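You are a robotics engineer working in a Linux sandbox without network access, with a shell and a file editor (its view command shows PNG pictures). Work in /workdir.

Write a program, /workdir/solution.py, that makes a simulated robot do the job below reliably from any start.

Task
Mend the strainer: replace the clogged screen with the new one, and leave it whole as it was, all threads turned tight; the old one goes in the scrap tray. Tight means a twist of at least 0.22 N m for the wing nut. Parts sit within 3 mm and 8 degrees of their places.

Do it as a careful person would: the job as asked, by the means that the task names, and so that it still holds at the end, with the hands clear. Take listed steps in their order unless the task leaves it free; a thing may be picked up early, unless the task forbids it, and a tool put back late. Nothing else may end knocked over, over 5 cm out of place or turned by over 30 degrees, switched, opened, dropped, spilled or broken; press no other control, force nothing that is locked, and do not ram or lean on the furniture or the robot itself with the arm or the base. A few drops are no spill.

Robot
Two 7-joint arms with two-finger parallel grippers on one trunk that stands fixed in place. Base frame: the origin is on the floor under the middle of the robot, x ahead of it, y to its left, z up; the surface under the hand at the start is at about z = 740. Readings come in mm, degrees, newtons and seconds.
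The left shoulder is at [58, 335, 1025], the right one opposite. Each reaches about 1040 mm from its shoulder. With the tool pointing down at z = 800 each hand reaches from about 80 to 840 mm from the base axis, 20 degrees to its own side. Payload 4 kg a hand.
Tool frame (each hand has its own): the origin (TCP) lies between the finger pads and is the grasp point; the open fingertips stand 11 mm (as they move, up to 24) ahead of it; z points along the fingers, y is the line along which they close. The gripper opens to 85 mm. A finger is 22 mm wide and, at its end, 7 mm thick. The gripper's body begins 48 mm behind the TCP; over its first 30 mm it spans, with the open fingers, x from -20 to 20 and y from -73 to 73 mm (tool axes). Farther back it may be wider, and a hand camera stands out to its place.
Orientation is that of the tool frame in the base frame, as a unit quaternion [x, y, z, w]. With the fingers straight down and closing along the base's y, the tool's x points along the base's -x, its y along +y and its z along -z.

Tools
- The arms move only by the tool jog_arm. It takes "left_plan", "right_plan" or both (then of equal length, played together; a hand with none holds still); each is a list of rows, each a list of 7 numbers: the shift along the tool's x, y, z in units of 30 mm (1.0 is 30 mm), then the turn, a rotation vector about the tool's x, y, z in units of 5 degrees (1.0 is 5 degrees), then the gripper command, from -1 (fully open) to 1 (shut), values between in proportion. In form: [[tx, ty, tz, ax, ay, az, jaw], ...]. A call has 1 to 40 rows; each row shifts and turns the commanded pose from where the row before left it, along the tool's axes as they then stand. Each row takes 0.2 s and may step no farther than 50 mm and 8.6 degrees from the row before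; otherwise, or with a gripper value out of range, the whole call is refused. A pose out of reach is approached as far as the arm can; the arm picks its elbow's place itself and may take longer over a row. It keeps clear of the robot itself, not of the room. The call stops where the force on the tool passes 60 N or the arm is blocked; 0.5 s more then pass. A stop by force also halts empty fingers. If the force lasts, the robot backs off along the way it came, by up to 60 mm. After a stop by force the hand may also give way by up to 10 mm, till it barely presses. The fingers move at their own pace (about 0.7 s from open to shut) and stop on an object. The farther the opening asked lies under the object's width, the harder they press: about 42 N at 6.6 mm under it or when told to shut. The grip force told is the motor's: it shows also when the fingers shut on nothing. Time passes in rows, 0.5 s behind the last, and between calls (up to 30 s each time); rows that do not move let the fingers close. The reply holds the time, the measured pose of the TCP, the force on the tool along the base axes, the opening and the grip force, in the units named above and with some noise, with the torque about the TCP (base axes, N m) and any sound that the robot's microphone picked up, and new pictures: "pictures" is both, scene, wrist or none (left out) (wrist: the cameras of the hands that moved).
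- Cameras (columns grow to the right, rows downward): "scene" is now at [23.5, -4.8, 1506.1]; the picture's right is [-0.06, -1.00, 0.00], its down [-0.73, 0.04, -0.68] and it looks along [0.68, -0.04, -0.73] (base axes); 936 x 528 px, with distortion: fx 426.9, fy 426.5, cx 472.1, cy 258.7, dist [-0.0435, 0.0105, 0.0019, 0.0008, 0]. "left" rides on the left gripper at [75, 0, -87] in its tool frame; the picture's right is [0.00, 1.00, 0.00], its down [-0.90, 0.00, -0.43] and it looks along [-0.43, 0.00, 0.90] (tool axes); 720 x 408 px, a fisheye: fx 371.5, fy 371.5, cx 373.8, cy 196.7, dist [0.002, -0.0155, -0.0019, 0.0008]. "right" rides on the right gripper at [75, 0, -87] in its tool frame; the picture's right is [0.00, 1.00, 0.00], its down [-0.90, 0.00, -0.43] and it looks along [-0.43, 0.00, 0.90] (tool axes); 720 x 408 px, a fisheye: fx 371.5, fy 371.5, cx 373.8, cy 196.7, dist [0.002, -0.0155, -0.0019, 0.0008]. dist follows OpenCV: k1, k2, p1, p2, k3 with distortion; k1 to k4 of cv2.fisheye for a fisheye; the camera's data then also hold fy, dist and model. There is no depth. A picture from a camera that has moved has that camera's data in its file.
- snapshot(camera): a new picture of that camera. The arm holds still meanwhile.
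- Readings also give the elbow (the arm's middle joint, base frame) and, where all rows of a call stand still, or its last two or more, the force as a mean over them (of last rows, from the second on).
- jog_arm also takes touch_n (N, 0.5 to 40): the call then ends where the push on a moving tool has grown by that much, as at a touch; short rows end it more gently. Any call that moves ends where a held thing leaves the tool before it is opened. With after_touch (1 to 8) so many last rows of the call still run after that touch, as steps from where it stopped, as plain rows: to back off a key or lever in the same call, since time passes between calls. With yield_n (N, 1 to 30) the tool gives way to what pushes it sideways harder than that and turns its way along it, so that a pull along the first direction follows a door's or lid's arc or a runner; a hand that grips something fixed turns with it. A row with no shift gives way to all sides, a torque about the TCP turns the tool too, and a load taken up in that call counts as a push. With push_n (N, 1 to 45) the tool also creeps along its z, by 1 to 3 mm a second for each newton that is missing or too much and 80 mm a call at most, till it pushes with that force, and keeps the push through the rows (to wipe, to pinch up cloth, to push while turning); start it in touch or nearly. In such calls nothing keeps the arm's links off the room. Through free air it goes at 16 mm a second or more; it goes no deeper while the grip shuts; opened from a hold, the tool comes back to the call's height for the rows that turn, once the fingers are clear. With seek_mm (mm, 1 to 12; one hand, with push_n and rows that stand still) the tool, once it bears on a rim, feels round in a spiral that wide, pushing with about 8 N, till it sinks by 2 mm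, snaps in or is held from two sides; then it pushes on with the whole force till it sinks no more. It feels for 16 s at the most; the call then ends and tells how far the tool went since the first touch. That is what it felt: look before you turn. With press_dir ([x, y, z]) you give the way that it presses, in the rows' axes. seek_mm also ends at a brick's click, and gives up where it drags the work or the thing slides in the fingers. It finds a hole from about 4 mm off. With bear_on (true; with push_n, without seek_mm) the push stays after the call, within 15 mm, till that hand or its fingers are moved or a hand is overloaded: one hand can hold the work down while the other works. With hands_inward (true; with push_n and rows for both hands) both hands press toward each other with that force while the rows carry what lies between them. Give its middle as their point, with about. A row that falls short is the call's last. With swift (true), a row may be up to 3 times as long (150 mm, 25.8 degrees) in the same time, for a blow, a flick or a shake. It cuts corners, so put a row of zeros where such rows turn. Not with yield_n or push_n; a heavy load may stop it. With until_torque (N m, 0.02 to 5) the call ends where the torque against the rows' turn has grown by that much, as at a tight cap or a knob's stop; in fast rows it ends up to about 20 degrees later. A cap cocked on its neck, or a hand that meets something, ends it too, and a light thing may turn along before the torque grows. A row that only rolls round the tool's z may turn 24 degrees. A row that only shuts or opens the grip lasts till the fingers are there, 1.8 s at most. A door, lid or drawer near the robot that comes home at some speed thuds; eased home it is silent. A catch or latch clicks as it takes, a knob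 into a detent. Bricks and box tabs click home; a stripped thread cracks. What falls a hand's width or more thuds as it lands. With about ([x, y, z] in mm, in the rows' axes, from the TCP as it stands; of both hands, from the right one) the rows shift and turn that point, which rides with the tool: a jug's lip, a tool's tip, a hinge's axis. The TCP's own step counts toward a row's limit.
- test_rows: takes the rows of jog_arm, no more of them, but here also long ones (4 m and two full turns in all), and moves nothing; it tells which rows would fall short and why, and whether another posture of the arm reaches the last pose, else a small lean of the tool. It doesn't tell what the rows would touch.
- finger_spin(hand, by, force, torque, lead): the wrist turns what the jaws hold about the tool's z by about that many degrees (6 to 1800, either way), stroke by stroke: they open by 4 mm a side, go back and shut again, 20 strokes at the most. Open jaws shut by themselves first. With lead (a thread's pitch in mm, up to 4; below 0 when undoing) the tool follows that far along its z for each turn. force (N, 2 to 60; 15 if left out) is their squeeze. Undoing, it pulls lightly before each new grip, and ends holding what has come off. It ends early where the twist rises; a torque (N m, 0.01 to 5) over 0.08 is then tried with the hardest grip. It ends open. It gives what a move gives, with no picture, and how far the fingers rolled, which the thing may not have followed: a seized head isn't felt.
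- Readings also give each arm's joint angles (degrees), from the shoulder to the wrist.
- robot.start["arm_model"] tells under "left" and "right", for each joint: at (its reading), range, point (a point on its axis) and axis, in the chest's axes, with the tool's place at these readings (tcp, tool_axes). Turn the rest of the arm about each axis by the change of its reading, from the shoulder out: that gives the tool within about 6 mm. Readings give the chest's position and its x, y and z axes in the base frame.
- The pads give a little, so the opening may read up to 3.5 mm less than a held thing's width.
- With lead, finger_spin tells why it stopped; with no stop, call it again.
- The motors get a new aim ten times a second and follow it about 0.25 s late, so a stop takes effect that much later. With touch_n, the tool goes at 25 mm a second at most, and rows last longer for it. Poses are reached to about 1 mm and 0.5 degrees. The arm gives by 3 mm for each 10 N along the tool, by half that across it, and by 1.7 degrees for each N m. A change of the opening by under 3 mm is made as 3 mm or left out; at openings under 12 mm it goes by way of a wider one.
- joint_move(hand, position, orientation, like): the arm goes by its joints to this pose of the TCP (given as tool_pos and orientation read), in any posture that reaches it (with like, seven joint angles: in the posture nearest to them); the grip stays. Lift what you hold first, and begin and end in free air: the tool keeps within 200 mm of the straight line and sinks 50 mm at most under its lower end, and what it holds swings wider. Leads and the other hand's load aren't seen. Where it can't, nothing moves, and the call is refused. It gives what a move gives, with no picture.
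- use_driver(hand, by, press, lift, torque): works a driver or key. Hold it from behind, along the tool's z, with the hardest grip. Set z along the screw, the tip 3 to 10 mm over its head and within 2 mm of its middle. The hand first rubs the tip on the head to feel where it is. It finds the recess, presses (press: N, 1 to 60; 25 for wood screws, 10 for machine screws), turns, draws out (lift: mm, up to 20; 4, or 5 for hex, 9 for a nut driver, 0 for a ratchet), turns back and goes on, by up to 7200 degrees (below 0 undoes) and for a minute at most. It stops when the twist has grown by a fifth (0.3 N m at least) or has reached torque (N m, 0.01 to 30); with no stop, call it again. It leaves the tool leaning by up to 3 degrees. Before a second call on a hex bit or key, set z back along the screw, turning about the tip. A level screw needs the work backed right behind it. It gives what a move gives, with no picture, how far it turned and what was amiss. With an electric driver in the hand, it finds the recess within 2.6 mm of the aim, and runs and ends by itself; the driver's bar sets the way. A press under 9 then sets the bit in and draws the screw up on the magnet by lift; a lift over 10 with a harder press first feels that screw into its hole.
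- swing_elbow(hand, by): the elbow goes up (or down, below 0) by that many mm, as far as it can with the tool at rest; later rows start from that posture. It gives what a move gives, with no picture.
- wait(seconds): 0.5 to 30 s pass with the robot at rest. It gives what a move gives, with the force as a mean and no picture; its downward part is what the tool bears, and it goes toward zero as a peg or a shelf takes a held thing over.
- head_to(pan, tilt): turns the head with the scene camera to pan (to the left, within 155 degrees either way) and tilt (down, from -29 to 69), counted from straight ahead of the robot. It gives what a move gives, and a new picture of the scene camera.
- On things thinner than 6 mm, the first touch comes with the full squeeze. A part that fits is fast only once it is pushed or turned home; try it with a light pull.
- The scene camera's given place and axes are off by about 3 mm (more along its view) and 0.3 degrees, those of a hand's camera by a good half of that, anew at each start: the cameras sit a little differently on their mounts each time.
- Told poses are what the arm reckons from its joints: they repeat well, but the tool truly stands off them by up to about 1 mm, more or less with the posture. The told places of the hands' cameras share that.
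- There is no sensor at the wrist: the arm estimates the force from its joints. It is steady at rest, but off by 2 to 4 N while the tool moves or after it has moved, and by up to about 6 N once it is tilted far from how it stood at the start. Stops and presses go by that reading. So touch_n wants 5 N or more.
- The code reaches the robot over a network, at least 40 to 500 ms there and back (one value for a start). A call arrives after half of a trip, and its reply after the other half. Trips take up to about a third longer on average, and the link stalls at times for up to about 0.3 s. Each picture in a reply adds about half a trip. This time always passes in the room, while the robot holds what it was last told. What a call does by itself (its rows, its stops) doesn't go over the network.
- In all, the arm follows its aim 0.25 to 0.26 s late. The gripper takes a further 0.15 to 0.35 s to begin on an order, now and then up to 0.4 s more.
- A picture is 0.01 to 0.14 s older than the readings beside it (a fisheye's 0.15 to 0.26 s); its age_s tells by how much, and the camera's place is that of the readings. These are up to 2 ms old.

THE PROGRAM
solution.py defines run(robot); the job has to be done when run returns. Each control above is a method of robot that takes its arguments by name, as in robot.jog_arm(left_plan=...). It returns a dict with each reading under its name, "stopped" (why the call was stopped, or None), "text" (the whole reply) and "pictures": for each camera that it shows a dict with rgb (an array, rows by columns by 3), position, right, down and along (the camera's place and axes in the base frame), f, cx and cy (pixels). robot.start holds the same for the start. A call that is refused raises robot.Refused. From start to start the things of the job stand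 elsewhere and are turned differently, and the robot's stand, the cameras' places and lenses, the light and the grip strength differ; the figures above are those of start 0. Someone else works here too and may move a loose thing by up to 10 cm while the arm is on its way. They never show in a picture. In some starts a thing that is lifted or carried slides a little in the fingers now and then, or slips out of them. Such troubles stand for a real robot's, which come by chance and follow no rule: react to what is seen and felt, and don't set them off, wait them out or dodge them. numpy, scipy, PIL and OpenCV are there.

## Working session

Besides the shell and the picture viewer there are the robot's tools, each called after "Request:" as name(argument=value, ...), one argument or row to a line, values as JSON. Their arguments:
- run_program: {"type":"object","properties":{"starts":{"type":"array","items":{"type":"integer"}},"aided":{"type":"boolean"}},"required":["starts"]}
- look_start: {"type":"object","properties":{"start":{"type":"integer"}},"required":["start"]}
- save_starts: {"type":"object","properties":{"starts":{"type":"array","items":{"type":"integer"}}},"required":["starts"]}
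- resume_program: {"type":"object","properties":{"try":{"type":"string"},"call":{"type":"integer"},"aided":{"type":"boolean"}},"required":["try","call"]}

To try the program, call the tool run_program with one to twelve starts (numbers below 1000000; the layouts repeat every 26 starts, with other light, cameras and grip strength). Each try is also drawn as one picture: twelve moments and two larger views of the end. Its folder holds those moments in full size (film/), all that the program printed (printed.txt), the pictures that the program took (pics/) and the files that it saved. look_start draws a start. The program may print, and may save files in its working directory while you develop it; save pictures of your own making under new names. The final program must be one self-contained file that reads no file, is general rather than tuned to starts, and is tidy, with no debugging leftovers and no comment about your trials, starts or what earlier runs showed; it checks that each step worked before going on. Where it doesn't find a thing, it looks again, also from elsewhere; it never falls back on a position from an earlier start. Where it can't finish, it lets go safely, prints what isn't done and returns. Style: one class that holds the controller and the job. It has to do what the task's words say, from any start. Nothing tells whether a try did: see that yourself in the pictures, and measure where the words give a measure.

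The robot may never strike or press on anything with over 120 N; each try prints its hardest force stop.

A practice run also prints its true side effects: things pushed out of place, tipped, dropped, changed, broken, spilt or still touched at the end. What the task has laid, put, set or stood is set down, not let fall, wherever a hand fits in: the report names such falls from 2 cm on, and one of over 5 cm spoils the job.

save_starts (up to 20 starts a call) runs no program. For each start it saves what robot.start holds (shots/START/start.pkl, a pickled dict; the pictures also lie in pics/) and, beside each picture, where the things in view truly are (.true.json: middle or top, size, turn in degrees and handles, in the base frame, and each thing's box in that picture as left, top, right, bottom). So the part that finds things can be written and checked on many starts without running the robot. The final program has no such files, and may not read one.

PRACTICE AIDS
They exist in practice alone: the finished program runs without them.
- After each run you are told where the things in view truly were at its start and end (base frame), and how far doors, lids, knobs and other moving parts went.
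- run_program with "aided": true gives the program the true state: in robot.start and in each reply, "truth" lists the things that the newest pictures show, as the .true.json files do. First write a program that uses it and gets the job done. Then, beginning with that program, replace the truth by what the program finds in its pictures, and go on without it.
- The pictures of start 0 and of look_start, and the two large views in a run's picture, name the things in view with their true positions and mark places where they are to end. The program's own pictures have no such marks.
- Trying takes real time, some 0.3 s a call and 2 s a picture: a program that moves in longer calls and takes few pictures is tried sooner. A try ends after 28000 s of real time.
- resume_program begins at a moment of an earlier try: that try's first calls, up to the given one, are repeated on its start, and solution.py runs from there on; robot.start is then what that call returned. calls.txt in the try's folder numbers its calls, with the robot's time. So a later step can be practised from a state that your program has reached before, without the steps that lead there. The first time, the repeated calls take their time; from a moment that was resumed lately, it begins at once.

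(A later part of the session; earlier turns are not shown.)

```bash
cd /workdir; sed -n 1,420p dev/job.py
```

```text
# The hand. A pose is x, y, z of the TCP, then yaw (never wrapped), pitch and roll in degrees.

DOWN = np.diag([-1.0, 1.0, -1.0])
SIDES = {"left": 1, "right": -1}
YAW_RANGE = {"left": (-15, 315), "right": (-315, 15)}
PITCH_RANGE = (-60, 40)
HOUSING_PITCH_RANGE = (-80, 40)
WING_YAW = {"left": 90.0, "right": -270.0}
ELBOW_UP = [-15.0, 15.0, -45.0, 77.0, 10.0, 95.0, 150.0]
FULLY_OPEN = 85.0
HALF_FINGER = 11.0
FOLDED_ARM = 245.0
WRIST_BEND = 116.0
TRUNK_ROOM = 215.0

# A grip: where on the part the pads meet it and how far the fingertips pass that point, the openings before and in the
# grip, the width then read, how far the part is lifted to come free and to be carried, and the force of a touch.
Grip = namedtuple("Grip", "height depth open shut width lead hover touch aside", defaults=[0.0])
Load = namedtuple("Load", "name grip part")
Arm = namedtuple("Arm", "shoulder upper fore hand")

GRIPS = {
    "nut": Grip(height=7.0, depth=5.0, open=54, shut=0, width=18.5, lead=16, hover=24, touch=5),
    "ring": Grip(height=5.5, depth=3.7, open=56, shut=37, width=37, lead=16, hover=36, touch=5),
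    "new screen": Grip(height=62.0, depth=14.0, open=60, shut=0, width=38.5, lead=22, hover=42, touch=5),
    "housing": Grip(height=98.0, depth=20.0, open=85, shut=0, width=53.5, lead=94, hover=114, touch=8),
}
GRIPS["old screen"] = GRIPS["new screen"]

# Grips on a part that has fallen or is hard to get at, each with its angles to the part's x axis.
REGRIPS = {
    "nut": [(GRIPS["nut"]._replace(height=16.8, depth=9.0, open=56, width=43.5), (90,)),
            (GRIPS["nut"]._replace(height=8.0, open=38, width=21.5), (-20, 0, 20)),
            *((GRIPS["nut"]._replace(height=17.0, depth=9.0, open=22, width=5.0, aside=x), (0,)) for x in (22, -22))],
    "ring": [(GRIPS["ring"]._replace(height=4.5, depth=8.0, open=50), (90,))],
    "new screen": [(GRIPS["new screen"]._replace(height=height, open=52), (90,)) for height in (55, 40, 25)],
    "housing": [(GRIPS["housing"]._replace(height=height, depth=14.0, open=62, width=47.5, lead=20), (90,))
                for height in (66, 58, 42)] + [(GRIPS["housing"]._replace(open=68), (0,))],
}
REGRIPS["old screen"] = REGRIPS["new screen"]

# The height of each part's centre of mass, and the lean from which it settles upright.
BALANCE = {"nut": 9, "ring": 4.5, "new screen": 42, "old screen": 42, "housing": 75}
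RIGHTS_ITSELF = {"nut": 21, "ring": 30, "new screen": 10, "old screen": 10, "housing": 8}

# The job

NUTS = ("left nut", "right nut")
SEAT_HEIGHT = {"nut": 162.0, "ring": 127.0, "new screen": 52.0, "old screen": 52.0, "housing": 52.0}
BASE = [block((-58, 58), (-44, 44), (0, 15)), block((-84, 84), (-16, 16), (0, 52)), drum(30, 0, 52), drum(12, 0, 68),
        *(drum(6, 0, 182, x) for x in STUDS)]
TRAY_FLOOR = 4.0
TRAY = [block((-75, 75), (-55, 55), (0, TRAY_FLOOR)),
        *(block((way * 72, way * 75), (-55, 55), (0, 35)) for way in (1, -1)),
        *(block((-75, 75), (way * 52, way * 55), (0, 35)) for way in (1, -1))]
THREAD_PITCH = 1.25
THREAD_LENGTH = 8.0
WING_LAG = 15.0
TIGHT_TORQUE = 0.5
CARRY_HEIGHT = TABLE + 120
WORK_AREA = ((330, 830), (-520, 520))
VIEWPOINTS = [None, (-110, 0), (-60, 170), (-60, -170), (-260, 150), (-260, -150), (-20, 60), (-20, -60)]
FOUND = 0.45
SURE = 0.12
NUDGES = [(0, 0), (0, 0), (1.5, 0), (-1.5, 0), (0, 1.5), (0, -1.5)]
ATTEMPTS = 10
MAX_SHIFTS = 6
MAX_STROKES = 24
BARRED = 1000.0
CELL = 2.0
MAP_ORIGIN = np.array([0.0, -900.0])


def kind_of(name):
    return "nut" if name.endswith("nut") else name


def orientation(pose):
    """The tool's axes at a pose (or poses)."""
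    yaw, pitch, roll = np.moveaxis(np.asarray(pose, float)[..., 3:], -1, 0)
    return turn(yaw[..., None] * UP) @ turn(np.stack([roll, -pitch, 0 * yaw], -1)) @ DOWN


def swing(source, target):
    """The least rotation that takes one direction to another."""
    return Rotation.align_vectors([target], [source])[0]


def as_pose(position, axes, near):
    """The pose with these axes whose yaw is nearest to the given one."""
    lean = swing(-UP, axes[:, 2])
    yaw = nearest(heading(-lean.inv().apply(axes[:, 0])), near, 360)
    roll, pitch, _ = turn(-yaw * UP) @ lean.as_rotvec(degrees=True)
    return np.r_[position, yaw, -pitch, roll]


def nearest(angle, near, period):
    """The angle, give or take whole periods, that is nearest to another."""
    return near + (angle - near + period / 2) % period - period / 2


def yaws_of(hand, angle, period):
    """The yaws within a hand's range that lie whole periods from an angle."""
    low, high = YAW_RANGE[hand]
    return np.arange(nearest(angle, low + period / 2, period), high, period)


def raised(pose, by):
    return pose + np.r_[0, 0, by, 0, 0, 0]


def at_least(pose, height):
    """The pose, raised to a height if it is lower."""
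    return raised(pose, max(0.0, height - pose[2]))


def in_tool(pose, part):
    """A part's place in the tool's frame."""
    axes = orientation(pose)
    return Sighting(axes.T @ (part.foot - pose[:3]), axes.T @ part.axes, part.score)


def carrying(held, foot, angles):
    """The pose with these angles that puts a held part's foot at a point."""
    return np.r_[foot - orientation(np.r_[foot, angles]) @ held.foot, angles]


def fingertip(opening):
    """How far the fingertips stand ahead of the TCP."""
    return float(np.interp(opening, [0, 19, 39, 54, 70, 85], [24.0, 24.4, 22.7, 20.1, 16.3, 11.1]))


def grip_pose(grip, foot, yaw, tilt):
    """The pose at which the pads meet an upright part at its gripping height."""
    pose = np.r_[foot + grip.height * UP, yaw, tilt]
    pose[:3] -= (fingertip(grip.width) - grip.depth) * orientation(pose)[:, 2]
    return pose


def regrip_pose(kind, grip, part, yaw, pitch):
    """The pose at which the pads meet a part in any position; where it lies low, with their lower corners."""
    pose = np.r_[part.foot + part.axes @ (grip.aside, 0, grip.height), yaw, pitch, 0]
    room = pose[2] - np.vstack(solids_of(kind, part))[:, 2].min() - 1.5
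    sine, cosine = abs(np.sin(np.radians(pitch))), np.cos(np.radians(pitch))
    inside = min(HALF_FINGER, room / 2 / max(sine, 1e-3))
    depth = min(grip.depth, (room - inside * sine) / cosine)
    pose[:3] -= orientation(pose) @ (np.sign(pitch) * (HALF_FINGER - inside), 0, fingertip(grip.width) - depth)
    return pose


def hover(grip, pose):
    """The pose over a grip from which the hand looks at the part, and to which it carries it."""
    return at_least(raised(pose, grip.hover), CARRY_HEIGHT + fingertip(0) + grip.height - grip.depth)


def hand_points(opening):
    """Points on the outside of the fingers, the gripper's body, the camera and the wrist, in the tool's frame."""
    tip, half = fingertip(opening), opening / 2
    fingers = [block((-wide, 0, wide), side * (half + np.linspace(0, out, 4)), [tip - back])
               for side in (1, -1) for back, wide, out in ((0, 11, 7), (15, 11, 13), (30, 17, 24), (42, 19, 33))]
    body = [block(np.linspace(-20, 20, 5), np.linspace(-1, 1, 15) * (half + 35), [-48]),
            circle(34, -78), circle(48, -78)]
    camera = block(np.linspace(45, 100, 7), np.linspace(-54, 54, 12), (-72, -112))
    wrist = [circle(50 if z > -250 else 62, z, count=16) for z in range(-100, -380, -25)]
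    return np.vstack(fingers + body + [camera] + wrist)


def pad_strokes():
    """Strokes round the grey side faces of the fully open pads, in the tool's frame."""
    corners = np.array([[[11, y - 2.55, -25.6], [11, y + 2.55, -25.6], [11, y + 2.55, 8.6], [11, y - 2.55, 8.6]]
                        for y in (46.82, -46.82)])
    sides = (np.roll(corners, -1, 1) - corners)[:, :, None, None]
    marks = np.linspace(0.2, 0.8, 8)[:, None, None] + np.array([-0.01, 0.01])[:, None]
    return (corners[:, :, None, None] + sides * marks).reshape(-1, 2, 3)


def cells(points):
    """Where points lie in a map of the table, as column and row."""
    return np.rint((points[..., :2] - MAP_ORIGIN) / CELL).astype(np.int32)


def map_values(table_map, points):
    """What a map of the table holds under each point."""
    where = np.clip(cells(points), 0, np.array(table_map.shape[::-1]) - 1)
    return table_map[where[..., 1], where[..., 0]]


def lowest(heights, points, poses):
    """The least TCP height at which points of the tool's frame clear a height map, for each pose."""
    offsets = points @ orientation(poses).transpose(0, 2, 1)
    return (map_values(heights, offsets + poses[:, None, :3]) - offsets[..., 2]).max(1)


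class StrainerMender:
    """Drives the robot and mends the strainer. A check that fails raises RuntimeError."""

    def __init__(self, robot):
        self.robot = robot
        self.state = dict(robot.start)
        self.aim, self.opening, self.mount, self.arms = {}, {}, {}, {}
        for hand in SIDES:
            self.aim[hand] = self.measured(hand, self.yaw_by_wrist(hand))
            self.opening[hand] = FULLY_OPEN
            pic, axes = robot.start["pictures"][hand], orientation(self.aim[hand])
            self.mount[hand] = (axes.T @ (pic["position"] - self.aim[hand][:3]),
                                np.array([pic["right"], pic["down"], pic["along"]]) @ axes)
            model = robot.start["arm_model"][hand]
            joints = np.array(model["point"])
            links = np.linalg.norm(np.diff(np.vstack([joints[1::2], model["tcp"]]), axis=0), axis=1)
            self.arms[hand] = Arm(np.r_[joints[0, :2], joints[1, 2]] + robot.start["chest position"], *links)
        self.hand = "right"
        self.held = None
        self.parts, self.seats, self.nut_hands = {}, {}, {}
        self.base = self.examined = self.in_work = None
        self.scene_bias = np.zeros(3)
        self.attempt, self.dice = 0, np.random.default_rng(0)

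    # Moving the hand in use

    def measured(self, hand=None, near=None):
        """A hand's pose by the readings."""
        hand = hand or self.hand
        axes = Rotation.from_quat(self.state[f"{hand}_orientation"]).as_matrix()
        return as_pose(self.state[f"{hand}_tool_pos"], axes, self.aim[hand][3] if near is None else near)

    def yaw_by_wrist(self, hand):
        """The yaw as the joints tell it, well enough to count whole turns."""
        return SIDES[hand] * (150 - self.state[f"{hand}_joint angles"][6])

    def width(self):
        return self.state[f"{self.hand}_grip_width"]

    def jaw(self):
        return 1 - 2 * self.opening[self.hand] / FULLY_OPEN

    def still(self):
        """A row that keeps the pose."""
        return [[0, 0, 0, 0, 0, 0, self.jaw()]]

    def rows_to(self, goal, step=40.0):
        """Rows from the present aim to a pose, which becomes the aim."""
        start, self.aim[self.hand] = self.aim[self.hand], goal
        way = goal - start
        count = int(np.ceil(max(np.linalg.norm(way[:3]) / step, (abs(way[3]) + np.linalg.norm(way[4:])) / 8, 1)))
        axes = orientation(np.linspace(start, goal, count + 1))
        turns = Rotation.from_matrix(axes[:-1].transpose(0, 2, 1) @ axes[1:]).as_rotvec(degrees=True)
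        return [[*(way[:3] @ own / count / 30), *(by / 5), self.jaw()] for own, by in zip(axes, turns)]

    def rows_rolling(self, yaw, step=22.5):
        """Rows that roll the tool about its own axis till it has this yaw."""
        start = self.aim[self.hand]
        by = yaw - start[3]
        self.aim[self.hand] = np.r_[start[:3], yaw, turn(-by * UP)[:2, :2] @ start[4:]]
        count = int(np.ceil(abs(by) / step))
        return [[0, 0, 0, 0, 0, -by / count / 5, self.jaw()] for _ in range(count)]

    def rows_gripping(self, opening):
        self.opening[self.hand] = opening
        return self.still()

    def jog(self, rows, **guard):
        """Plays rows, and tells whether the guard (touch_n or until_torque) ended them."""
        for first in range(0, len(rows), 40):
            plan = [[float(value) for value in row] for row in rows[first:first + 40]]
            reply = self.robot.jog_arm(**{f"{self.hand}_plan": plan}, **guard)
            self.state.update(reply)
            if reply["stopped"] or "out of reach" in reply["text"]:
                self.aim[self.hand] = self.measured(near=self.yaw_by_wrist(self.hand))
                reason = reply["stopped"] or "a pose was out of reach"
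                if guard and "asked" in reason:
                    return True
                raise RuntimeError(reason)
        return False

    def settle(self, goal, step=40.0, **guard):
        """Goes to a pose in free air and corrects till the readings agree with it."""
        for _ in range(4):
            miss = self.measured() - goal
            off = np.repeat([np.hypot(*miss[:2]) > 0.6, abs(miss[2]) > 1.0, np.abs(miss[3:]).max() > 0.7], [2, 1, 3])
            if not off.any():
                break
            if np.array_equal(self.aim[self.hand], goal):
                self.aim[self.hand] = goal + 0.6 * miss * off
            if self.jog(self.rows_to(goal, step) + self.still(), **guard):
                return True
        return False

    def reach_left(self, hand, poses):
        """About how many mm each pose lies within what the elbow, the wrist and the trunk allow."""
        arm = self.arms[hand]
        tool = orientation(poses)[..., 2]
        wrist = poses[..., :3] - arm.hand * tool
        line = wrist - arm.shoulder
        span = np.linalg.norm(line, axis=-1, keepdims=True)
        line /= span
        over = UP - line * line[..., 2:]
        cosine = np.clip((arm.fore ** 2 + span ** 2 - arm.upper ** 2) / (2 * arm.fore * span), -1, 1)
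        forearm = cosine * line - np.sqrt(1 - cosine ** 2) * over / np.linalg.norm(over, axis=-1, keepdims=True)
        bend = np.degrees(np.arccos(np.clip((forearm * tool).sum(-1), -1, 1)))
        return np.min([arm.upper + arm.fore - span[..., 0], span[..., 0] - FOLDED_ARM, 5 * (WRIST_BEND - bend),
                       wrist[..., 0] - TRUNK_ROOM], axis=0)

    def height_map(self, margin, without=()):
        """How high the known things stand over each cell of the table, widened by a margin."""
        things = [(BASE, self.base)] if self.base else []
        things += [(TRAY if name == "tray" else SHAPES[kind_of(name)].solids, part)
                   for name, part in self.parts.items() if name not in without]
        solids = [part.foot + solid @ part.axes.T for own, part in things for solid in own]
        heights = np.full((900, 600), TABLE, np.float32)
        for solid in sorted(solids, key=lambda solid: solid[:, 2].max()):
            cv2.fillConvexPoly(heights, cv2.convexHull(cells(solid)), float(solid[:, 2].max()))
        size = 2 * int(margin / CELL) + 1
        return cv2.dilate(heights, cv2.getStructuringElement(cv2.MORPH_ELLIPSE, (size, size)))

    def travel(self, goal):
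        """Goes to a pose by the lowest way in reach that keeps the hand and its load clear of everything."""
        joints = self.state[f"{self.hand}_joint angles"]
        if not self.held and min(joints[1], joints[5]) < 0:
            self.restore_posture()
        start = self.aim[self.hand] = self.measured()
        points = hand_points(self.width())
        if self.held:
            points = np.vstack([points] + solids_of(kind_of(self.held.name), self.held.part))
        heights = np.maximum(self.height_map(10, [self.held.name] if self.held else []) + 8, CARRY_HEIGHT)
        detours = [[[], [np.r_[min(pose[0], 520), pose[1:]]], [np.r_[np.clip(pose[0], 420, 520), pose[1:4], 0, 0]]]
                   for pose in (start, goal)]
        routes = []
        for first, second in itertools.product(*detours):
            stops, route = first + second, [start]
            for begin, end in zip([start] + stops, stops + [goal]):
                height = lowest(heights, points, np.linspace(begin, end, 60)).max()
                route += [at_least(begin, height), at_least(end, height)]
            route.append(goal)
            spare = self.reach_left(self.hand, np.linspace(route[:-1], route[1:], 20).reshape(-1, 6)).min()
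            routes.append((100 * max(0, 3 - spare) + 15 * len(stops) + max(pose[2] for pose in route[1:]), route))
        rows = []
        for pose in min(routes, key=lambda entry: entry[0])[1][1:]:
            if np.abs(pose - self.aim[self.hand]).max() > 0.01:
                rows += self.rows_to(pose, 25.0 if self.held else 40.0) + self.still()
        self.jog(rows)

    def restore_posture(self):
        """Takes the arm up and into its usual posture: a shoulder or wrist that has swung over runs out of range."""
        hand = self.hand
        with contextlib.suppress(RuntimeError):
            self.jog(self.rows_to(at_least(self.measured(), 1080)))
        if self.measured()[2] > 1000:
            with contextlib.suppress(self.robot.Refused):
                self.state.update(self.robot.joint_move(hand=hand, position=[410, 200 * SIDES[hand], 1140],
                                                        orientation=[0, 1, 0, 0], like=ELBOW_UP))
                self.aim[hand] = self.measured(near=self.yaw_by_wrist(hand))

    def park(self):
        """Takes the hand in use up and out to its own side."""
        goal = np.r_[380, 480 * SIDES[self.hand], 1080, self.aim[self.hand][3], 0, 0]
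        if np.abs(self.measured() - goal).max() > 8:
            self.travel(goal)

    def use(self, hand):
        if hand != self.hand:
            self.park()
            self.hand = hand

    def use_nearer(self, point):
        self.use("left" if point[1] > 0 else "right")

    # Seeing

    def look(self):
        """A picture from the hand in use, placed by the tool's readings and the calibrated mount."""
        pic = dict(self.robot.snapshot(camera=self.hand)["pictures"][self.hand])
        pose = self.measured()
        place, axes = self.mount[self.hand]
        pic["position"] = pose[:3] + orientation(pose) @ place
        pic["right"], pic["down"], pic["along"] = axes @ orientation(pose).T
        return pic

    def overview(self):
        """A picture from the head."""
        pic = dict(self.robot.snapshot(camera="scene")["pictures"]["scene"])
        pic["position"] = pic["position"] + self.scene_bias
        return pic

    def calibrate(self):
        """Finds where the hand's camera really sits from how it sees the pads."""
        self.jog(self.rows_gripping(FULLY_OPEN))
        for x, y, pitch in ((400, 300, -15), (380, 200, -20), (450, 350, 0)):
            self.travel(np.r_[x, y * SIDES[self.hand], 1000, 0, pitch, 0])
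            pic, pose = self.look(), self.measured()

            def match(grid):
                strokes = pose[:3] + (pad_strokes() - 0.6 * grid[:, None, None]) @ orientation(pose).T
                return edge_match(pic, slopes(pic, "bright"), strokes, 1)

            steps, score = climb(match, (9, 8, 11), 9)
            if score > 0.6:
                place, axes = self.mount[self.hand]
                self.mount[self.hand] = (place + 0.6 * steps, axes)
                return
        raise RuntimeError(f"the {self.hand} camera could not be calibrated")

    def views(self, around, first=0):
        """Pictures of the table, one after another: from the head and from the hands at several places."""
        for offset in VIEWPOINTS[first:] + VIEWPOINTS[:first]:
            if offset is None:
                self.park()
                yield self.overview()
            else:
                x, y = np.clip(around[:2] + offset, (380, -420), (620, 420))
                self.use_nearer((x, y))
                self.travel(np.r_[x, y, 1040, 0, 10 if x > 540 else 0, 0])
                yield self.look()

    def without_lookalikes(self, pic, kind):
        """The picture with the other known yellow things painted out, if a yellow thing is sought."""
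        for name, part in self.parts.items():
            if name != kind and SHAPES[kind].tint == SHAPES[kind_of(name)].tint == "yellow":
                corners = np.vstack(solids_of(kind_of(name), part))
```

```bash
cd /workdir; sed -n 420,780p dev/job.py
```

```text
                corners = np.vstack(solids_of(kind_of(name), part))
                pic = blanked(pic, (corners[:, None] + block(*[(-8, 8)] * 3)).reshape(-1, 3))
        return pic

    def sight(self, pic, name, reach, margin=0.0, spin=12):
        """Fits a part near where it is thought to be, and notes what is found."""
        part, kind = self.parts[name], kind_of(name)
        seen = fit([pic], kind, part, level(reach, max(reach / 10, 1)) + spins(spin * shows_spin(kind, part), 4, UP))
        if seen.score < SHAPES[kind].likely + margin:
            return None
        self.parts[name] = seen
        return seen

    def sight_seated(self, pic, name):
        """Sees how high a part is over its seat and how it is turned, and notes what is found."""
        seat, kind = self.seats[name], kind_of(name)
        half = min(GRIPS[kind].lead, 48) / 2
        spin = {"nut": 90, "housing": 6}.get(kind, 0)
        ways = shifts(half + 2, 1, UP) + shifts(1, 1, pic["right"]) + spins(spin, 6, UP)
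        seen = fit([pic], kind, seat._replace(foot=seat.foot + half * UP), ways)
        if seen.score < SHAPES[kind].likely:
            return None
        self.parts[name] = seen
        return seen

    def find_tray(self):
        for pic in self.views(np.mean(WORK_AREA, 1)):
            for seen in scan(self.without_lookalikes(pic, "tray"), "tray", rests_of("tray", [0]), WORK_AREA)[:1]:
                if seen.score > FOUND:
                    self.parts["tray"] = seen
                    return
        raise RuntimeError("the tray was not found")

    def find_strainer(self):
        """Finds two nuts a stud spacing apart, then measures each from near."""
        rests = [rest._replace(foot=rest.foot + SEAT_HEIGHT["nut"] * UP) for rest in rests_of("nut", [0])]
        for pic in self.views(np.mean(WORK_AREA, 1)):
            self.parts = {name: part for name, part in self.parts.items() if name not in NUTS}
            nuts = scan(self.without_lookalikes(pic, "nut"), "nut", rests, WORK_AREA)
            pairs = [(first, second) for first, second in itertools.combinations(nuts, 2)
                     if abs(np.linalg.norm(first.foot - second.foot) - 2 * STUD_OFFSET) < 7 and second.score > 0.45]
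            if pairs:
                left, right = sorted(max(pairs, key=lambda pair: pair[1].score), key=lambda nut: -nut.foot[1])
                self.note_strainer(left, right)
                if self.measure_nut("right nut") and self.measure_nut("left nut"):
                    self.note_strainer(self.parts["left nut"], self.parts["right nut"])
                    if pic["model"] != "fisheye":
                        self.scene_bias = np.r_[(self.base.foot - (left.foot + right.foot) / 2)[:2], 0]
                    return
        raise RuntimeError("the strainer was not found")

    def note_strainer(self, left, right):
        """Works out from its two nuts where the strainer and the seats of its parts are."""
        foot = np.r_[(left.foot + right.foot)[:2] / 2, TABLE]
        self.base = Sighting(foot, turn(heading(left.foot - right.foot) * UP), 1.0)
        self.seats = {name: self.base._replace(foot=foot + SEAT_HEIGHT[name] * UP)
                      for name in ("housing", "ring", "old screen", "new screen")}
        self.seats.update({"left nut": left, "right nut": right})
        self.parts.update({name: seat for name, seat in self.seats.items() if name != "new screen"})

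    def measure_nut(self, name):
        """Looks at a seated nut from well above it, then from just above it."""
        for above, reach, spin in ((75, 30, 24), (38, 5, 12)):
            self.use_nearer(self.parts[name].foot)
            self.nut_hands[name] = self.hand
            self.jog(self.rows_gripping(GRIPS["nut"].open))
            pose = grip_pose(GRIPS["nut"], self.parts[name].foot + above * UP, WING_YAW[self.hand], (0, 0))
            self.travel(self.leaned(pose, pose[2] + 10))
            if not self.sight(self.look(), name, reach, SURE, spin):
                return False
        return True

    def leaned(self, pose, height):
        """An upright pose, leaned just enough for the arm to reach that height over it."""
        outward = turn(-pose[3] * UP)[:2, :2] @ (pose[:2] - self.arms[self.hand].shoulder[:2])
        for lean in np.arange(0, 40, 0.2):
            tilt = lean * outward / np.linalg.norm(outward)
            if self.reach_left(self.hand, np.r_[pose[:2], height, pose[3], tilt]) > 5:
                break
        return np.r_[pose[:4], tilt]

    def look_closely(self, point, distance):
        """Two pictures of a point from about so far, from different sides where nothing hides it."""
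        self.use_nearer(point)
        self.jog(self.rows_gripping(FULLY_OPEN))
        heights = self.height_map(10)
        poses = np.array([np.r_[point, angles] for angles in block(yaws_of(self.hand, 0, 45), range(-45, 46, 15), [0])])
        axes = orientation(poses)
        poses[:, :3] -= distance * axes[..., 2]
        floor = lowest(np.maximum(heights + 8, CARRY_HEIGHT - 40), hand_points(FULLY_OPEN), poses)
        rise = np.maximum(0, floor - poses[:, 2])
        poses[:, 2] += rise
        rays = np.linspace(point, poses[:, :3] + axes @ self.mount[self.hand][0], 30)[3:]
        hidden = (map_values(heights, rays) > rays[..., 2]).any(0)
        costs = BARRED * (self.reach_left(self.hand, raised(poses, 30)) < 10) + 200 * hidden + 2 * rise
        sides = (rays[-1] - point) / np.linalg.norm(rays[-1] - point, axis=1, keepdims=True)
        first = np.argmin(costs + 0.2 * np.abs(poses[:, 3]) + np.abs(poses[:, 4] - 15))
        same_side = np.maximum(0, sides @ sides[first] - 0.8)
        second = np.argmin(costs + 1500 * same_side + 0.2 * np.abs(poses[:, 3] - poses[first, 3]))
        for pose in poses[[first, second]]:
            self.travel(pose)
            yield self.look()

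    def loose_parts(self, pic, kind, area):
        """What looks like a part on the table and is no other known thing, the likeliest first."""
        heights = self.height_map(4)
        found = scan(self.without_lookalikes(pic, kind), kind, rests_of(kind, SHAPES[kind].tilts), area,
                     loose=SHAPES[kind].tint in ("bright", "yellow"))
        return [seen for seen in found if map_values(heights, middle_of(kind, seen)) < TABLE + 20]

    def examine(self, name, rough):
        """Looks at a place from near, and notes how the part stands or lies there, if it does."""
        kind = kind_of(name)
        self.parts.pop(name, None)
        middle, size = middle_of(kind, rough), SHAPES[kind].height
        pics = list(self.look_closely(middle, 125 + 0.5 * size))
        area = middle[:2, None] + np.array([-1, 1]) * (60 if size > 20 else 30)
        found = [loosen(pics, kind, seen) for pic in pics for seen in self.loose_parts(pic, kind, area)[:2]]
        best = max(found, key=lambda seen: seen.score, default=None)
        if best and best.score > FOUND:
            self.parts[name] = self.examined = best
            self.restore_posture()
        return name in self.parts

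    def back_on_seat(self, name):
        """Looks whether a part that was lost near its seat is on it."""
        kind, seat = kind_of(name), self.seats[name]
        self.jog(self.rows_gripping(GRIPS[kind].open))
        pose = grip_pose(GRIPS[kind], seat.foot + 45 * UP, WING_YAW[self.hand], (0, 0))
        self.parts[name] = seat
        self.restore_posture()
        self.travel(self.leaned(pose, pose[2] + 40))
        del self.parts[name]
        return self.sight_seated(self.look(), name)

    def search(self, name, first=0):
        """Finds a part anew, on its seat or anywhere on the table."""
        kind = kind_of(name)
        last = self.parts.pop(name, None)
        if last and last.foot[2] > TABLE + 40 and np.linalg.norm((last.foot - self.seats[name].foot)[:2]) < 100:
            if self.back_on_seat(name):
                return
        for pic in self.views(last.foot if last else np.mean(WORK_AREA, 1), first):
            tried = []
            for rough in self.loose_parts(pic, kind, TABLE_AREA):
                middle = middle_of(kind, rough)
                untried = all(np.linalg.norm(middle - other) > 50 for other in tried)
                if rough.score > FOUND - 0.1 and len(tried) < 2 and untried:
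                    if self.examine(name, rough):
                        return
                    tried.append(middle)
        self.attempt += 2
        raise RuntimeError("it was not found")

    def on_strainer(self, name):
        foot = self.parts[name].foot
        return foot[2] > TABLE + 40 and np.linalg.norm((foot - self.seats[name].foot)[:2]) < 15 and self.stands(name)

    def stands(self, name):
        return tilt_of(self.parts[name]) < 8

    def in_tray(self, name):
        tray, part = self.parts["tray"], self.parts[name]
        corners = (np.vstack(solids_of(kind_of(name), part)) - tray.foot) @ tray.axes
        return corners[:, 2].min() < 12 and (np.abs(corners[:, :2]) < (78, 58)).all()

    def rise_over_seat(self, name):
        return self.parts[name].foot[2] - self.seats[name].foot[2]

    # Choosing grips and places

    def room(self, without):
        """How far each cell of the table is from the nearest known thing."""
        return CELL * cv2.distanceTransform((self.height_map(0, without) == TABLE).astype(np.uint8), cv2.DIST_L2, 5)

    def free_spot(self, name, elsewhere=False):
        """A bare place on the near side of the table, well away from its edge, where a part can wait."""
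        kind, source = kind_of(name), self.parts[name]
        spots = block(np.arange(400, 560, 10), self.base.foot[1] + np.arange(-320, 321, 10), [TABLE])
        wanted = max(SHAPES[kind].radius, 0 if self.stands(name) else SHAPES[kind].height / 2) + 85
        cost = (5 * np.maximum(0, wanted - map_values(self.room([] if elsewhere else [name]), spots))
                + np.linalg.norm(spots - source.foot, axis=1) + np.maximum(0, 500 - spots[:, 0])
                + 5 * np.maximum(0, np.abs(spots[:, 1]) - 400))
        hand = self.hand if self.held else self.nut_hands.get(name)
        if hand:
            cost += 5 * np.maximum(0, -SIDES[hand] * spots[:, 1] - 60)
        return resting(kind, source.axes, *spots[np.argmin(cost), :2])

    def pose_costs(self, hand, grip, poses, maps, slack=1.0):
        """What it costs to have the open fingers at each pose, by the room, the camera's view and the reach."""
        hovers = np.array([hover(grip, pose) for pose in poses])
        spare = np.minimum(self.reach_left(hand, poses), self.reach_left(hand, hovers))
        blocked, cramped = (lowest(heights, hand_points(grip.open), poses) > poses[:, 2] + slack for heights in maps)
        hidden = lowest(maps[0], np.linspace(0, self.mount[hand][0], 12)[2:], poses) > poses[:, 2]
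        return (BARRED * (blocked | (spare < 5)) + 60 * cramped + 50 * hidden + np.maximum(0, 30 - spare)
                + self.whims(len(poses)))

    def whims(self, count):
        """Random costs that grow with the troubles in a step, so that a way that failed is not chosen for ever."""
        return self.dice.uniform(0, 15 * max(0, self.attempt - 1), count)

    def choose_grip(self, name, goal):
        """The hand, its pose at an upright part and its yaw at a goal that suit best; None if there are none."""
        kind, grip = kind_of(name), GRIPS[kind_of(name)]
        maps = [self.height_map(margin, [name]) for margin in (4, 14)]
        if kind == "nut":
            hand = self.nut_hands[name]
            self.use(hand)
            ways = [(hand, self.stud_pose(name, WING_YAW[hand] + WING_LAG)[4:])]
        else:
            pitches = {"housing": (-20, -25), "ring": (0, -5, -10)}.get(kind, (0, -10, -20, -30))
            ways = [(hand, (pitch, 0)) for hand in SIDES for pitch in pitches]
        choices = []
        for hand, tilt in ways:
            lag, period = WING_LAG * (kind == "nut"), 15 if SHAPES[kind].round else 180
            begins, ends = (np.array([grip_pose(grip, place.foot, yaw, tilt)
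                                      for yaw in yaws_of(hand, heading(place.axes[:, 0]) + lag, period)])
                            for place in (self.parts[name], goal))
            first, second = (self.pose_costs(hand, grip, poses, maps) for poses in (begins, ends))
            yaws, final_yaws = begins[:, 3:4], ends[:, 3]
            if kind == "nut":
                final_yaws, second = np.array([WING_YAW[hand] + WING_LAG]), 0.0
            cost = (first[:, None] + second + 0.1 * np.abs(yaws - final_yaws) + 0.02 * np.abs(yaws)
                    + 0.5 * abs(tilt[0]) + 5 * (hand != self.hand))
            i, j = np.unravel_index(np.argmin(cost), cost.shape)
            choices.append((cost[i, j], hand, begins[i], final_yaws[j]))
        cost, *choice = min(choices, key=lambda entry: entry[0])
        return choice if cost < BARRED else None

    def regrips(self, name):
        """The few best ways, for each pitch, in which a hand can take a part as it stands or lies, with their costs."""
        kind, part = kind_of(name), self.parts[name]
        maps = [np.maximum(self.height_map(2), self.height_map(3, [name])), self.height_map(12, [name])]
        period = 180 if shows_spin(kind, part) else 30
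        for hand, (rank, (grip, angles)) in itertools.product(SIDES, enumerate(REGRIPS[kind])):
            yaws = np.concatenate([yaws_of(hand, heading(part.axes[:, 0]) + angle, period) for angle in angles])
            if abs(turn(yaws[0] * UP)[:, 1] @ part.axes[:, 2]) > 0.4:
                continue
            for pitch in range(PITCH_RANGE[0], PITCH_RANGE[1] + 1, 10):
                poses = np.array([regrip_pose(kind, grip, part, yaw, pitch) for yaw in yaws])
                costs = (self.pose_costs(hand, grip, poses, maps) + 10 * rank + 0.5 * abs(pitch)
                         + 5 * (hand != self.hand))
                yield from ((costs[i], hand, grip, poses[i]) for i in np.argsort(costs)[:2] if costs[i] < BARRED)

    def choose_shift(self, name):
        """How to bring a part into the open: stood up if one grip can do that, else laid with its top to the robot."""
        kind, part = kind_of(name), self.parts[name]
        spots = [middle_of(kind, self.free_spot(name, elsewhere)) for elsewhere in (False, True)]
        maps = [self.height_map(margin, [name]) for margin in (4, 14)]
        tilt = tilt_of(part)
        wanted = 90 if tilt > 135 else 0
        pitch_range = HOUSING_PITCH_RANGE if kind == "housing" else PITCH_RANGE
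        choices = []
        for (cost, hand, grip, pose), spot in itertools.product(self.regrips(name), spots):
            held, way = in_tool(pose, part), np.linalg.norm((spot - middle_of(kind, part))[:2])
            balanced = abs(grip.height - BALANCE[kind]) < 20
            for pitch in {pose[4], *np.clip(pose[4] + np.array([-1, 1]) * (tilt - wanted) * balanced, *pitch_range)}:
                lean = tilt_of(part._replace(axes=orientation(np.r_[pose[:4], pitch, 0]) @ held.axes))
                if way > 50 if pitch == pose[4] else lean < wanted + RIGHTS_ITSELF[kind]:
                    angles = [(yaw, pitch, 0) for yaw in yaws_of(hand, pose[3], 30)]
                    goals = [resting(kind, orientation(np.r_[spot, own]) @ held.axes, *spot[:2]) for own in angles]
                    ends = np.array([carrying(held, goal.foot, own) for goal, own in zip(goals, angles)])
                    costs = (cost + self.pose_costs(hand, grip, ends, maps, 8.0) + 0.1 * np.abs(ends[:, 3] - pose[3])
                             + 40 * np.array([goal.axes[0, 2] for goal in goals]) + 0.1 * way)
                    best = np.argmin(costs)
                    if costs[best] < BARRED - 100:
                        choices.append((costs[best] + 3 * lean, hand, grip, pose, goals[best], angles[best]))
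        return min(choices, key=lambda entry: entry[0])[1:] if choices else None

    def blocker(self, name):
        """A loose neighbour that keeps the fingers off a part and can itself be moved, if there is one."""
        for other, part in list(self.parts.items()):
            near = np.linalg.norm(part.foot - self.parts[name].foot) < 200
            if near and other not in (name, "tray") and not self.on_strainer(other) and not self.in_tray(other):
                del self.parts[other]
                reached = self.choose_shift(name)
                self.parts[other] = part
                if reached and self.choose_shift(other):
                    return other
        return None

    def choose_push(self, name):
        """The hand, and the pose and stroke with which its shut fingers best push a part into the open."""
        kind, part = kind_of(name), self.parts[name]
        middle, corners, points = middle_of(kind, part), np.vstack(solids_of(kind, part)), hand_points(0)
        everything, others = self.height_map(2), self.height_map(3, [name])
        obstacles = self.height_map(0, [name]), self.height_map(0, self.parts)
        room, tip_limit = self.room([name]), TABLE + max(5.0, 0.55 * min(corners[:, 2].max() - TABLE, 40))
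        choices = []
        for hand, angle, length in itertools.product(SIDES, range(0, 360, 15), (40, 75)):
            way = np.r_[turn(angle * UP)[:, 0], 0, 0, 0]
            slides = way * np.linspace(10, length, 6)[:, None, None]
            path = corners + slides[..., :3]
            meets, meets_base = (map_values(heights, path) > corners[:, 2] + 3 for heights in obstacles)
            if (meets & ~meets_base).any() or meets[-1].mean() > 0.25:
                continue
            behind = ((middle - corners) @ way[:3]).max() + np.arange(-20, 36, 6)
            backs, yaws, pitches = block(behind, yaws_of(hand, angle, 90), (-30, -15, 0, 15, 30)).T
            poses = np.column_stack([middle - backs[:, None] * way[:3], yaws, pitches, 0 * yaws])
            poses[:, 2] = 2 + np.max([lowest(everything, points, poses)]
                                     + [lowest(others, points, poses + slide) for slide in slides], 0)
            tips = poses[:, 2] + (points @ orientation(poses)[:, 2].T).min(0)
            spare = np.min([self.reach_left(hand, raised(poses + slide, up))
                            for slide in slides[::5] for up in (0, 130)], 0)
            end = middle + length * way[:3]
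            costs = (BARRED * ((tips > tip_limit) | (spare < 5)) + backs + 0.3 * np.abs(pitches) + 0.02 * np.abs(yaws)
                     - min(map_values(room, end), 80) - 0.3 * length + 0.3 * abs(end[0] - 490)
                     + 150 * meets.any() + 300 * meets.mean() + self.whims(len(poses)))
            choices.append((costs.min(), hand, poses[np.argmin(costs)], length * way))
        cost, *choice = min(choices, key=lambda entry: entry[0], default=[BARRED])
        return choice if cost < BARRED / 2 else None

    # Picking and placing

    def take(self, name, grip, pose):
        """Brings the fingers round a part, looking at it twice on the way, then grips and lifts it."""
        expected, usual = self.parts[name], grip is GRIPS[kind_of(name)]

        def target():
            part = self.parts[name]
            change = part.axes @ expected.axes.T
            return np.r_[part.foot + change @ (pose[:3] - expected.foot), pose[3] + heading(change[:, 0]), pose[4:]]

        self.jog(self.rows_gripping(grip.open))
        self.travel(hover(grip, pose))
        if usual and not self.sight(self.look(), name, 5 if self.on_strainer(name) else 20, SURE):
            raise RuntimeError("it is not where it was")
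        self.jog(self.rows_to(np.r_[target()[:2], self.aim[self.hand][2], target()[3:]]) + self.still())
        if self.settle(target(), 5, touch_n=8):
            raise RuntimeError("the fingers did not get round it")
        if usual and not self.sight(self.look(), name, 4):
            raise RuntimeError("it is not seen between the fingers")
        self.settle(target())
        self.jog(self.rows_gripping(grip.shut) + self.still())
        self.note_held(name, grip, self.parts[name])
        self.lift()

    def fetch(self, name, goal):
        """Picks a part up by its usual grip, first standing it up in the open if need be, and brings it over a goal."""
        for _ in range(MAX_SHIFTS):
            choice = self.choose_grip(name, goal) if self.stands(name) else None
            if choice:
                hand, pose, final_yaw = choice
                self.use(hand)
                self.take(name, GRIPS[kind_of(name)], pose)
                self.bring(goal, (final_yaw, *pose[4:]))
                return
            if self.on_strainer(name):
                break
            self.shift(name)
        raise RuntimeError("no grip reaches it")

    def shift(self, name):
        """Stands a part up or brings it into the open. Where no grip reaches it, clears the way or pushes it."""
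        self.in_work = name
        if self.parts[name] is not self.examined and not self.examine(name, self.parts[name]):
            raise RuntimeError("it is not where it was")
        choice = self.choose_shift(name)
        if choice:
            hand, grip, pose, goal, angles = choice
            self.use(hand)
```

```bash
cd /workdir; sed -n 780,1089p dev/job.py
```

```text
            self.use(hand)
            self.take(name, grip, pose)
            self.bring(goal, angles)
            self.lay(goal)
        elif other := self.blocker(name):
            self.shift(other)
            self.in_work = name
        else:
            self.push(name)
        if not self.examine(name, self.parts[name]):
            raise RuntimeError("it is not seen where it was put")

    def push(self, name):
        """Pushes a part along the table with the shut fingers."""
        choice = self.choose_push(name)
        if not choice:
            raise RuntimeError("the fingers cannot get at it")
        hand, pose, stroke = choice
        self.use(hand)
        self.jog(self.rows_gripping(0))
        self.travel(at_least(pose, CARRY_HEIGHT + 30))
        if self.settle(pose, 5, touch_n=8):
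            raise RuntimeError("the fingers did not get behind it")
        self.jog(self.rows_to(pose + stroke, 5) + self.still(), touch_n=12)
        done = self.measured()[:2] - pose[:2]
        self.parts[name] = self.parts[name]._replace(foot=self.parts[name].foot + np.r_[0.9 * done, 0])
        self.jog(self.rows_to(self.aim[hand] - 0.1 * stroke) + self.rows_to(raised(self.aim[hand], 60), 10))

    def note_held(self, name, grip, part):
        self.held = Load(name, grip, in_tool(self.measured(), part))

    def held_part(self):
        """Where the part in the hand is, by the tool's readings."""
        pose, part = self.measured(), self.held.part
        return Sighting(pose[:3] + orientation(pose) @ part.foot, orientation(pose) @ part.axes, part.score)

    def holding(self):
        return bool(self.held) and abs(self.width() - self.held.grip.width) < 3.5

    def check_held(self):
        if not self.holding():
            raise RuntimeError("it is not in the fingers")

    def lift(self):
        self.check_held()
        self.jog(self.rows_to(raised(self.aim[self.hand], self.held.grip.lead), 5))
        self.check_held()

    def measure_held(self, pic):
        """Sees how the part sits in the fingers. If it has slid far or sideways, that has to fit clearly better."""
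        kind, part = kind_of(self.held.name), self.held_part()
        closing = orientation(self.measured())[:, 1]
        ways = shifts(1, 1, closing) + spins(6 * shows_spin(kind, part), 2, UP)
        seen = fit([pic], kind, part, shifts(10, 1, UP) + ways)
        slid = fit([pic], kind, part._replace(foot=part.foot - 10 * UP),
                   shifts(7.5, 1.5, np.cross(UP, closing)) + shifts(16, 2, UP) + ways)
        if slid.score > seen.score + 0.1:
            seen = slid
        if seen.score < SHAPES[kind].likely:
            raise RuntimeError("it is not seen in the fingers")
        self.note_held(self.held.name, self.held.grip, seen)

    def placing_pose(self, goal, square=False):
        """The pose that puts the held part on a goal and along its axis; if square, also turned as the goal is."""
        pose, part = self.measured(), self.held_part()
        change = swing(part.axes[:, 2], goal.axes[:, 2]).as_matrix()
        if square:
            change = turn(nearest(heading(goal.axes[:, 0]) - heading(part.axes[:, 0]), 0, 180) * UP) @ change
        return as_pose(goal.foot - change @ (part.foot - pose[:3]), change @ orientation(pose), pose[3])

    def bring(self, goal, angles):
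        """Carries the held part to just over a goal."""
        self.travel(hover(self.held.grip, carrying(self.held.part, goal.foot, angles)))
        self.check_held()

    def lower(self, pose, stages):
        """Lowers the held part by touch, by way of these heights; tells how far over the pose it ended."""
        touch, beyond = self.held.grip.touch, 0.5 if self.held.name == "ring" else 6
        self.jog(self.rows_to(np.r_[pose[:2], self.aim[self.hand][2], pose[3:]]) + self.still())
        if not any(self.settle(raised(pose, above), 5, touch_n=touch) for above in stages):
            self.jog(self.rows_to(raised(pose, -beyond), 2) + self.still(), touch_n=touch)
        return self.measured()[2] - pose[2]

    def release(self, goal):
        """Opens the fingers and draws them back."""
        (name, grip, _), part, pose = self.held, self.held_part(), self.aim[self.hand]
        axes = swing(part.axes[:, 2], goal.axes[:, 2]).as_matrix() @ part.axes
        self.parts[name] = Sighting(np.r_[part.foot[:2], goal.foot[2]], axes, part.score)
        self.held = None
        tool = orientation(pose)[:, 2]
        self.jog(self.rows_gripping(grip.open) + self.still()
                 + self.rows_to(np.r_[pose[:3] - 30 * tool / max(-tool[2], 0.6), pose[3:]], 10) + self.still())

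    def lay(self, goal):
        """Lowers the held part onto the table or into the tray, and lets go."""
        if self.lower(self.placing_pose(goal), [10]) > 14:
            with contextlib.suppress(RuntimeError):
                self.measure_held(self.look())
            if self.lower(self.placing_pose(goal), [10]) > 14:
                raise RuntimeError("something is in its way")
        self.release(goal)

    def set_down(self, goal):
        """Stands the held part on the table or in the tray, and sees that it stands."""
        name = self.held.name
        self.lay(goal)
        if not self.sight(self.look(), name, 6):
            raise RuntimeError("it is not seen where it was set down")

    def insert(self, goal):
        """Lowers the held part onto its seat, feeling round if it lands high, and sees that it sits."""
        name, lead = self.held.name, self.held.grip.lead
        height = self.aim[self.hand][2]
        for nudge in NUDGES:
            pic = self.look()
            self.measure_held(pic)
            if name == "ring" and self.sight(pic, "new screen", 3):
                goal = goal._replace(foot=np.r_[self.parts["new screen"].foot[:2], goal.foot[2]])
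            pose = self.placing_pose(goal, name == "housing") + np.r_[nudge, 0, 0, 0, 0]
            if self.lower(pose, [lead, 48] if lead > 48 else [lead]) < 5:
                break
            self.jog(self.rows_to(at_least(self.aim[self.hand], height), 5) + self.still())
            self.check_held()
        else:
            raise RuntimeError("it does not go down onto its seat")
        self.release(goal)
        seen = self.sight_seated(self.look(), name)
        if not seen or seen.foot[2] > goal.foot[2] + 3:
            raise RuntimeError("it is not seen on its seat")

    def let_go(self):
        """Leaves the hand empty and clear, setting down what it still holds."""
        if self.held:
            self.parts[self.held.name] = self.held_part()
        with contextlib.suppress(RuntimeError):
            if self.holding():
                spot = self.free_spot(self.held.name)
                self.bring(spot, self.aim[self.hand][3:])
                self.lay(spot)
        with contextlib.suppress(RuntimeError):
            if self.holding():
                pose = self.aim[self.hand]
                self.jog(self.rows_to(raised(pose, TABLE - pose[2]), 5), touch_n=self.held.grip.touch)
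        opening = (self.held.grip if self.held else GRIPS["nut"]).open
        self.held = None
        self.jog(self.rows_gripping(max(self.opening[self.hand], opening)))
        if self.aim[self.hand][2] < 950:
            with contextlib.suppress(RuntimeError):
                self.jog(self.rows_to(raised(self.aim[self.hand], 30), 10) + self.still())

    # The wing nuts

    def stud_pose(self, name, yaw, foot=None):
        """The grip on a nut that is on its stud, with the lean that this stud needs."""
        seat = self.seats[name].foot
        tilt = self.leaned(np.r_[seat, yaw, 0, 0], seat[2] + 60)[4:]
        return grip_pose(GRIPS["nut"], seat if foot is None else foot, yaw, tilt)

    def reach_nut(self, name, yaw):
        """Brings the open fingers down round a nut on its stud, and sees it there."""
        self.use(self.nut_hands[name])
        self.jog(self.rows_gripping(GRIPS["nut"].open))
        pose = self.stud_pose(name, yaw, self.parts[name].foot)
        self.travel(at_least(pose, self.seats[name].foot[2] + 58))
        if self.settle(pose, 5, touch_n=8):
            raise RuntimeError("the fingers did not get round it")
        return self.read_nut(name)

    def read_nut(self, name):
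        if not self.sight_seated(self.look(), name):
            raise RuntimeError("it is not seen on its stud")
        return self.parts[name]

    def grip_nut(self, name, yaw):
        """Rolls the open fingers to a yaw and centres them on the nut; gives the rows that grip it."""
        self.jog(self.rows_rolling(yaw))
        self.settle(self.stud_pose(name, yaw, self.parts[name].foot))
        return self.rows_gripping(GRIPS["nut"].shut)

    def unscrew(self, name):
        """Turns a nut up by half turns till a light pull lifts it."""
        home = WING_YAW[self.nut_hands[name]]
        nut = self.reach_nut(name, home + WING_LAG)
        for _ in range(MAX_STROKES):
            wings = nearest(heading(nut.axes[:, 0]), home + 60, 180)
            self.jog(self.grip_nut(name, wings + WING_LAG) + self.rows_rolling(home + 180 + WING_LAG) + self.still())
            before, stroke_end = self.measured(), self.aim[self.hand]
            rise = min(self.rise_over_seat(name) + THREAD_PITCH * (home + 180 - wings) / 360, THREAD_LENGTH)
            self.note_held(name, GRIPS["nut"], Sighting(self.seats[name].foot + rise * UP, turn(home * UP), nut.score))
            self.jog(self.rows_to(raised(stroke_end, 4)) + self.still())
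            if self.measured()[2] - before[2] > 1:
                self.lift()
                return
            self.held = None
            self.jog(self.rows_to(stroke_end) + self.still() + self.rows_gripping(GRIPS["nut"].open)
                     + self.rows_rolling(home + WING_LAG) + self.still())
            nut = self.read_nut(name)
        raise RuntimeError("it does not come off")

    def tighten(self, name):
        """Turns a nut down by half turns till it is seated and its wings push back."""
        home = WING_YAW[self.nut_hands[name]]
        nut = self.reach_nut(name, home - WING_LAG)
        for stroke in range(MAX_STROKES):
            wings = nearest(heading(nut.axes[:, 0]), home + 120, 180)
            rise = self.rise_over_seat(name)
            if stroke > 6 and rise > THREAD_LENGTH - 1:
                self.set_aside(name)
                raise RuntimeError("it does not take the thread")
            self.jog(self.grip_nut(name, wings - WING_LAG)
                     + self.rows_to(raised(self.aim[self.hand], -1.2 * (rise > 2)))
                     + self.rows_rolling(wings - WING_LAG - 8))
            stopped = self.jog(self.rows_rolling(home - WING_LAG, 22.5 if rise > 2.5 else 8), until_torque=TIGHT_TORQUE)
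            stop_yaw = self.measured()[3]
            self.jog(self.rows_gripping(GRIPS["nut"].open) + self.rows_rolling(home - WING_LAG) + self.still())
            nut = self.read_nut(name)
            wings_bore = nearest(heading(nut.axes[:, 0]) - stop_yaw, 20, 180) > WING_LAG + 7
            if stopped and wings_bore and self.rise_over_seat(name) < 2:
                return
        raise RuntimeError("it does not turn tight")

    # The job

    def prepare(self):
        """Calibrates the hands' cameras, and finds the tray, the strainer and the new screen."""
        for hand in SIDES:
            self.use(hand)
            self.calibrate()
        self.state.update(self.robot.head_to(pan=3, tilt=52))
        self.find_tray()
        self.find_strainer()
        self.find_tray()
        self.search("new screen")

    def set_aside(self, name):
        """Takes a part off the strainer and leaves it standing on the table."""
        if self.on_strainer(name):
            spot = self.free_spot(name)
            if kind_of(name) == "nut":
                self.unscrew(name)
                self.bring(spot, (WING_YAW[self.hand] + WING_LAG, *self.aim[self.hand][4:]))
            else:
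                self.fetch(name, spot)
            self.set_down(spot)
        for _ in range(MAX_SHIFTS):
            if not self.stands(name):
                self.shift(name)

    def tray_floor(self):
        return self.parts["tray"]._replace(foot=self.parts["tray"].foot + TRAY_FLOOR * UP)

    def scrap(self, name):
        """Sets a part down in the tray."""
        if not self.in_tray(name):
            self.fetch(name, self.tray_floor())
            if not self.sight(self.look(), "tray", 20, spin=8):
                self.let_go()
                self.find_tray()
                raise RuntimeError("the tray is not where it was")
            self.set_down(self.tray_floor())

    def install(self, name, rise=0.0):
        """Puts a part on the strainer, so far over its seat, unless it is there."""
        if not self.on_strainer(name) or self.rise_over_seat(name) > rise + 3:
            goal = self.seats[name]._replace(foot=self.seats[name].foot + rise * UP)
            self.fetch(name, goal)
            self.insert(goal)

    def fasten(self, name):
        self.install(name, THREAD_LENGTH)
        self.tighten(name)

    def persist(self, action, name):
        """Does a step with a thing; after any trouble it lets go, finds the thing again and starts over."""
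        self.attempt, self.in_work = 0, name
        while self.attempt < ATTEMPTS:
            try:
                if self.attempt:
                    self.let_go()
                    for lost in filter(self.seats.get, dict.fromkeys([self.in_work, name])):
                        self.search(lost, self.attempt // 3)
                action(name)
                return True
            except (RuntimeError, self.robot.Refused) as trouble:
                print(f"Trouble with the {name}: {trouble}.")
                self.attempt += 1
        return False

    def steps(self):
        """The job in order: the words for each step, its action and its part."""
        return [("find", lambda _: self.prepare(), "work"),
                *(("set aside", self.set_aside, name) for name in (*NUTS, "housing", "ring")),
                ("scrap", self.scrap, "old screen"),
                *(("fit", self.install, name) for name in ("new screen", "ring", "housing")),
                *((words, self.fasten, name) for words in ("screw on", "retighten") for name in NUTS)]

    def mend(self):
        """Does the steps as far as they go, tells what is left, and clears the hands."""
        steps = self.steps()
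        while steps and self.persist(*steps[0][1:]):
            del steps[0]
        if steps:
            print(f"Not done: {', '.join(f'{words} the {name}' for words, _, name in steps)}.")
        for clear in (self.let_go, self.park):
            with contextlib.suppress(RuntimeError, self.robot.Refused):
                clear()


def run(robot):
    StrainerMender(robot).mend()
```

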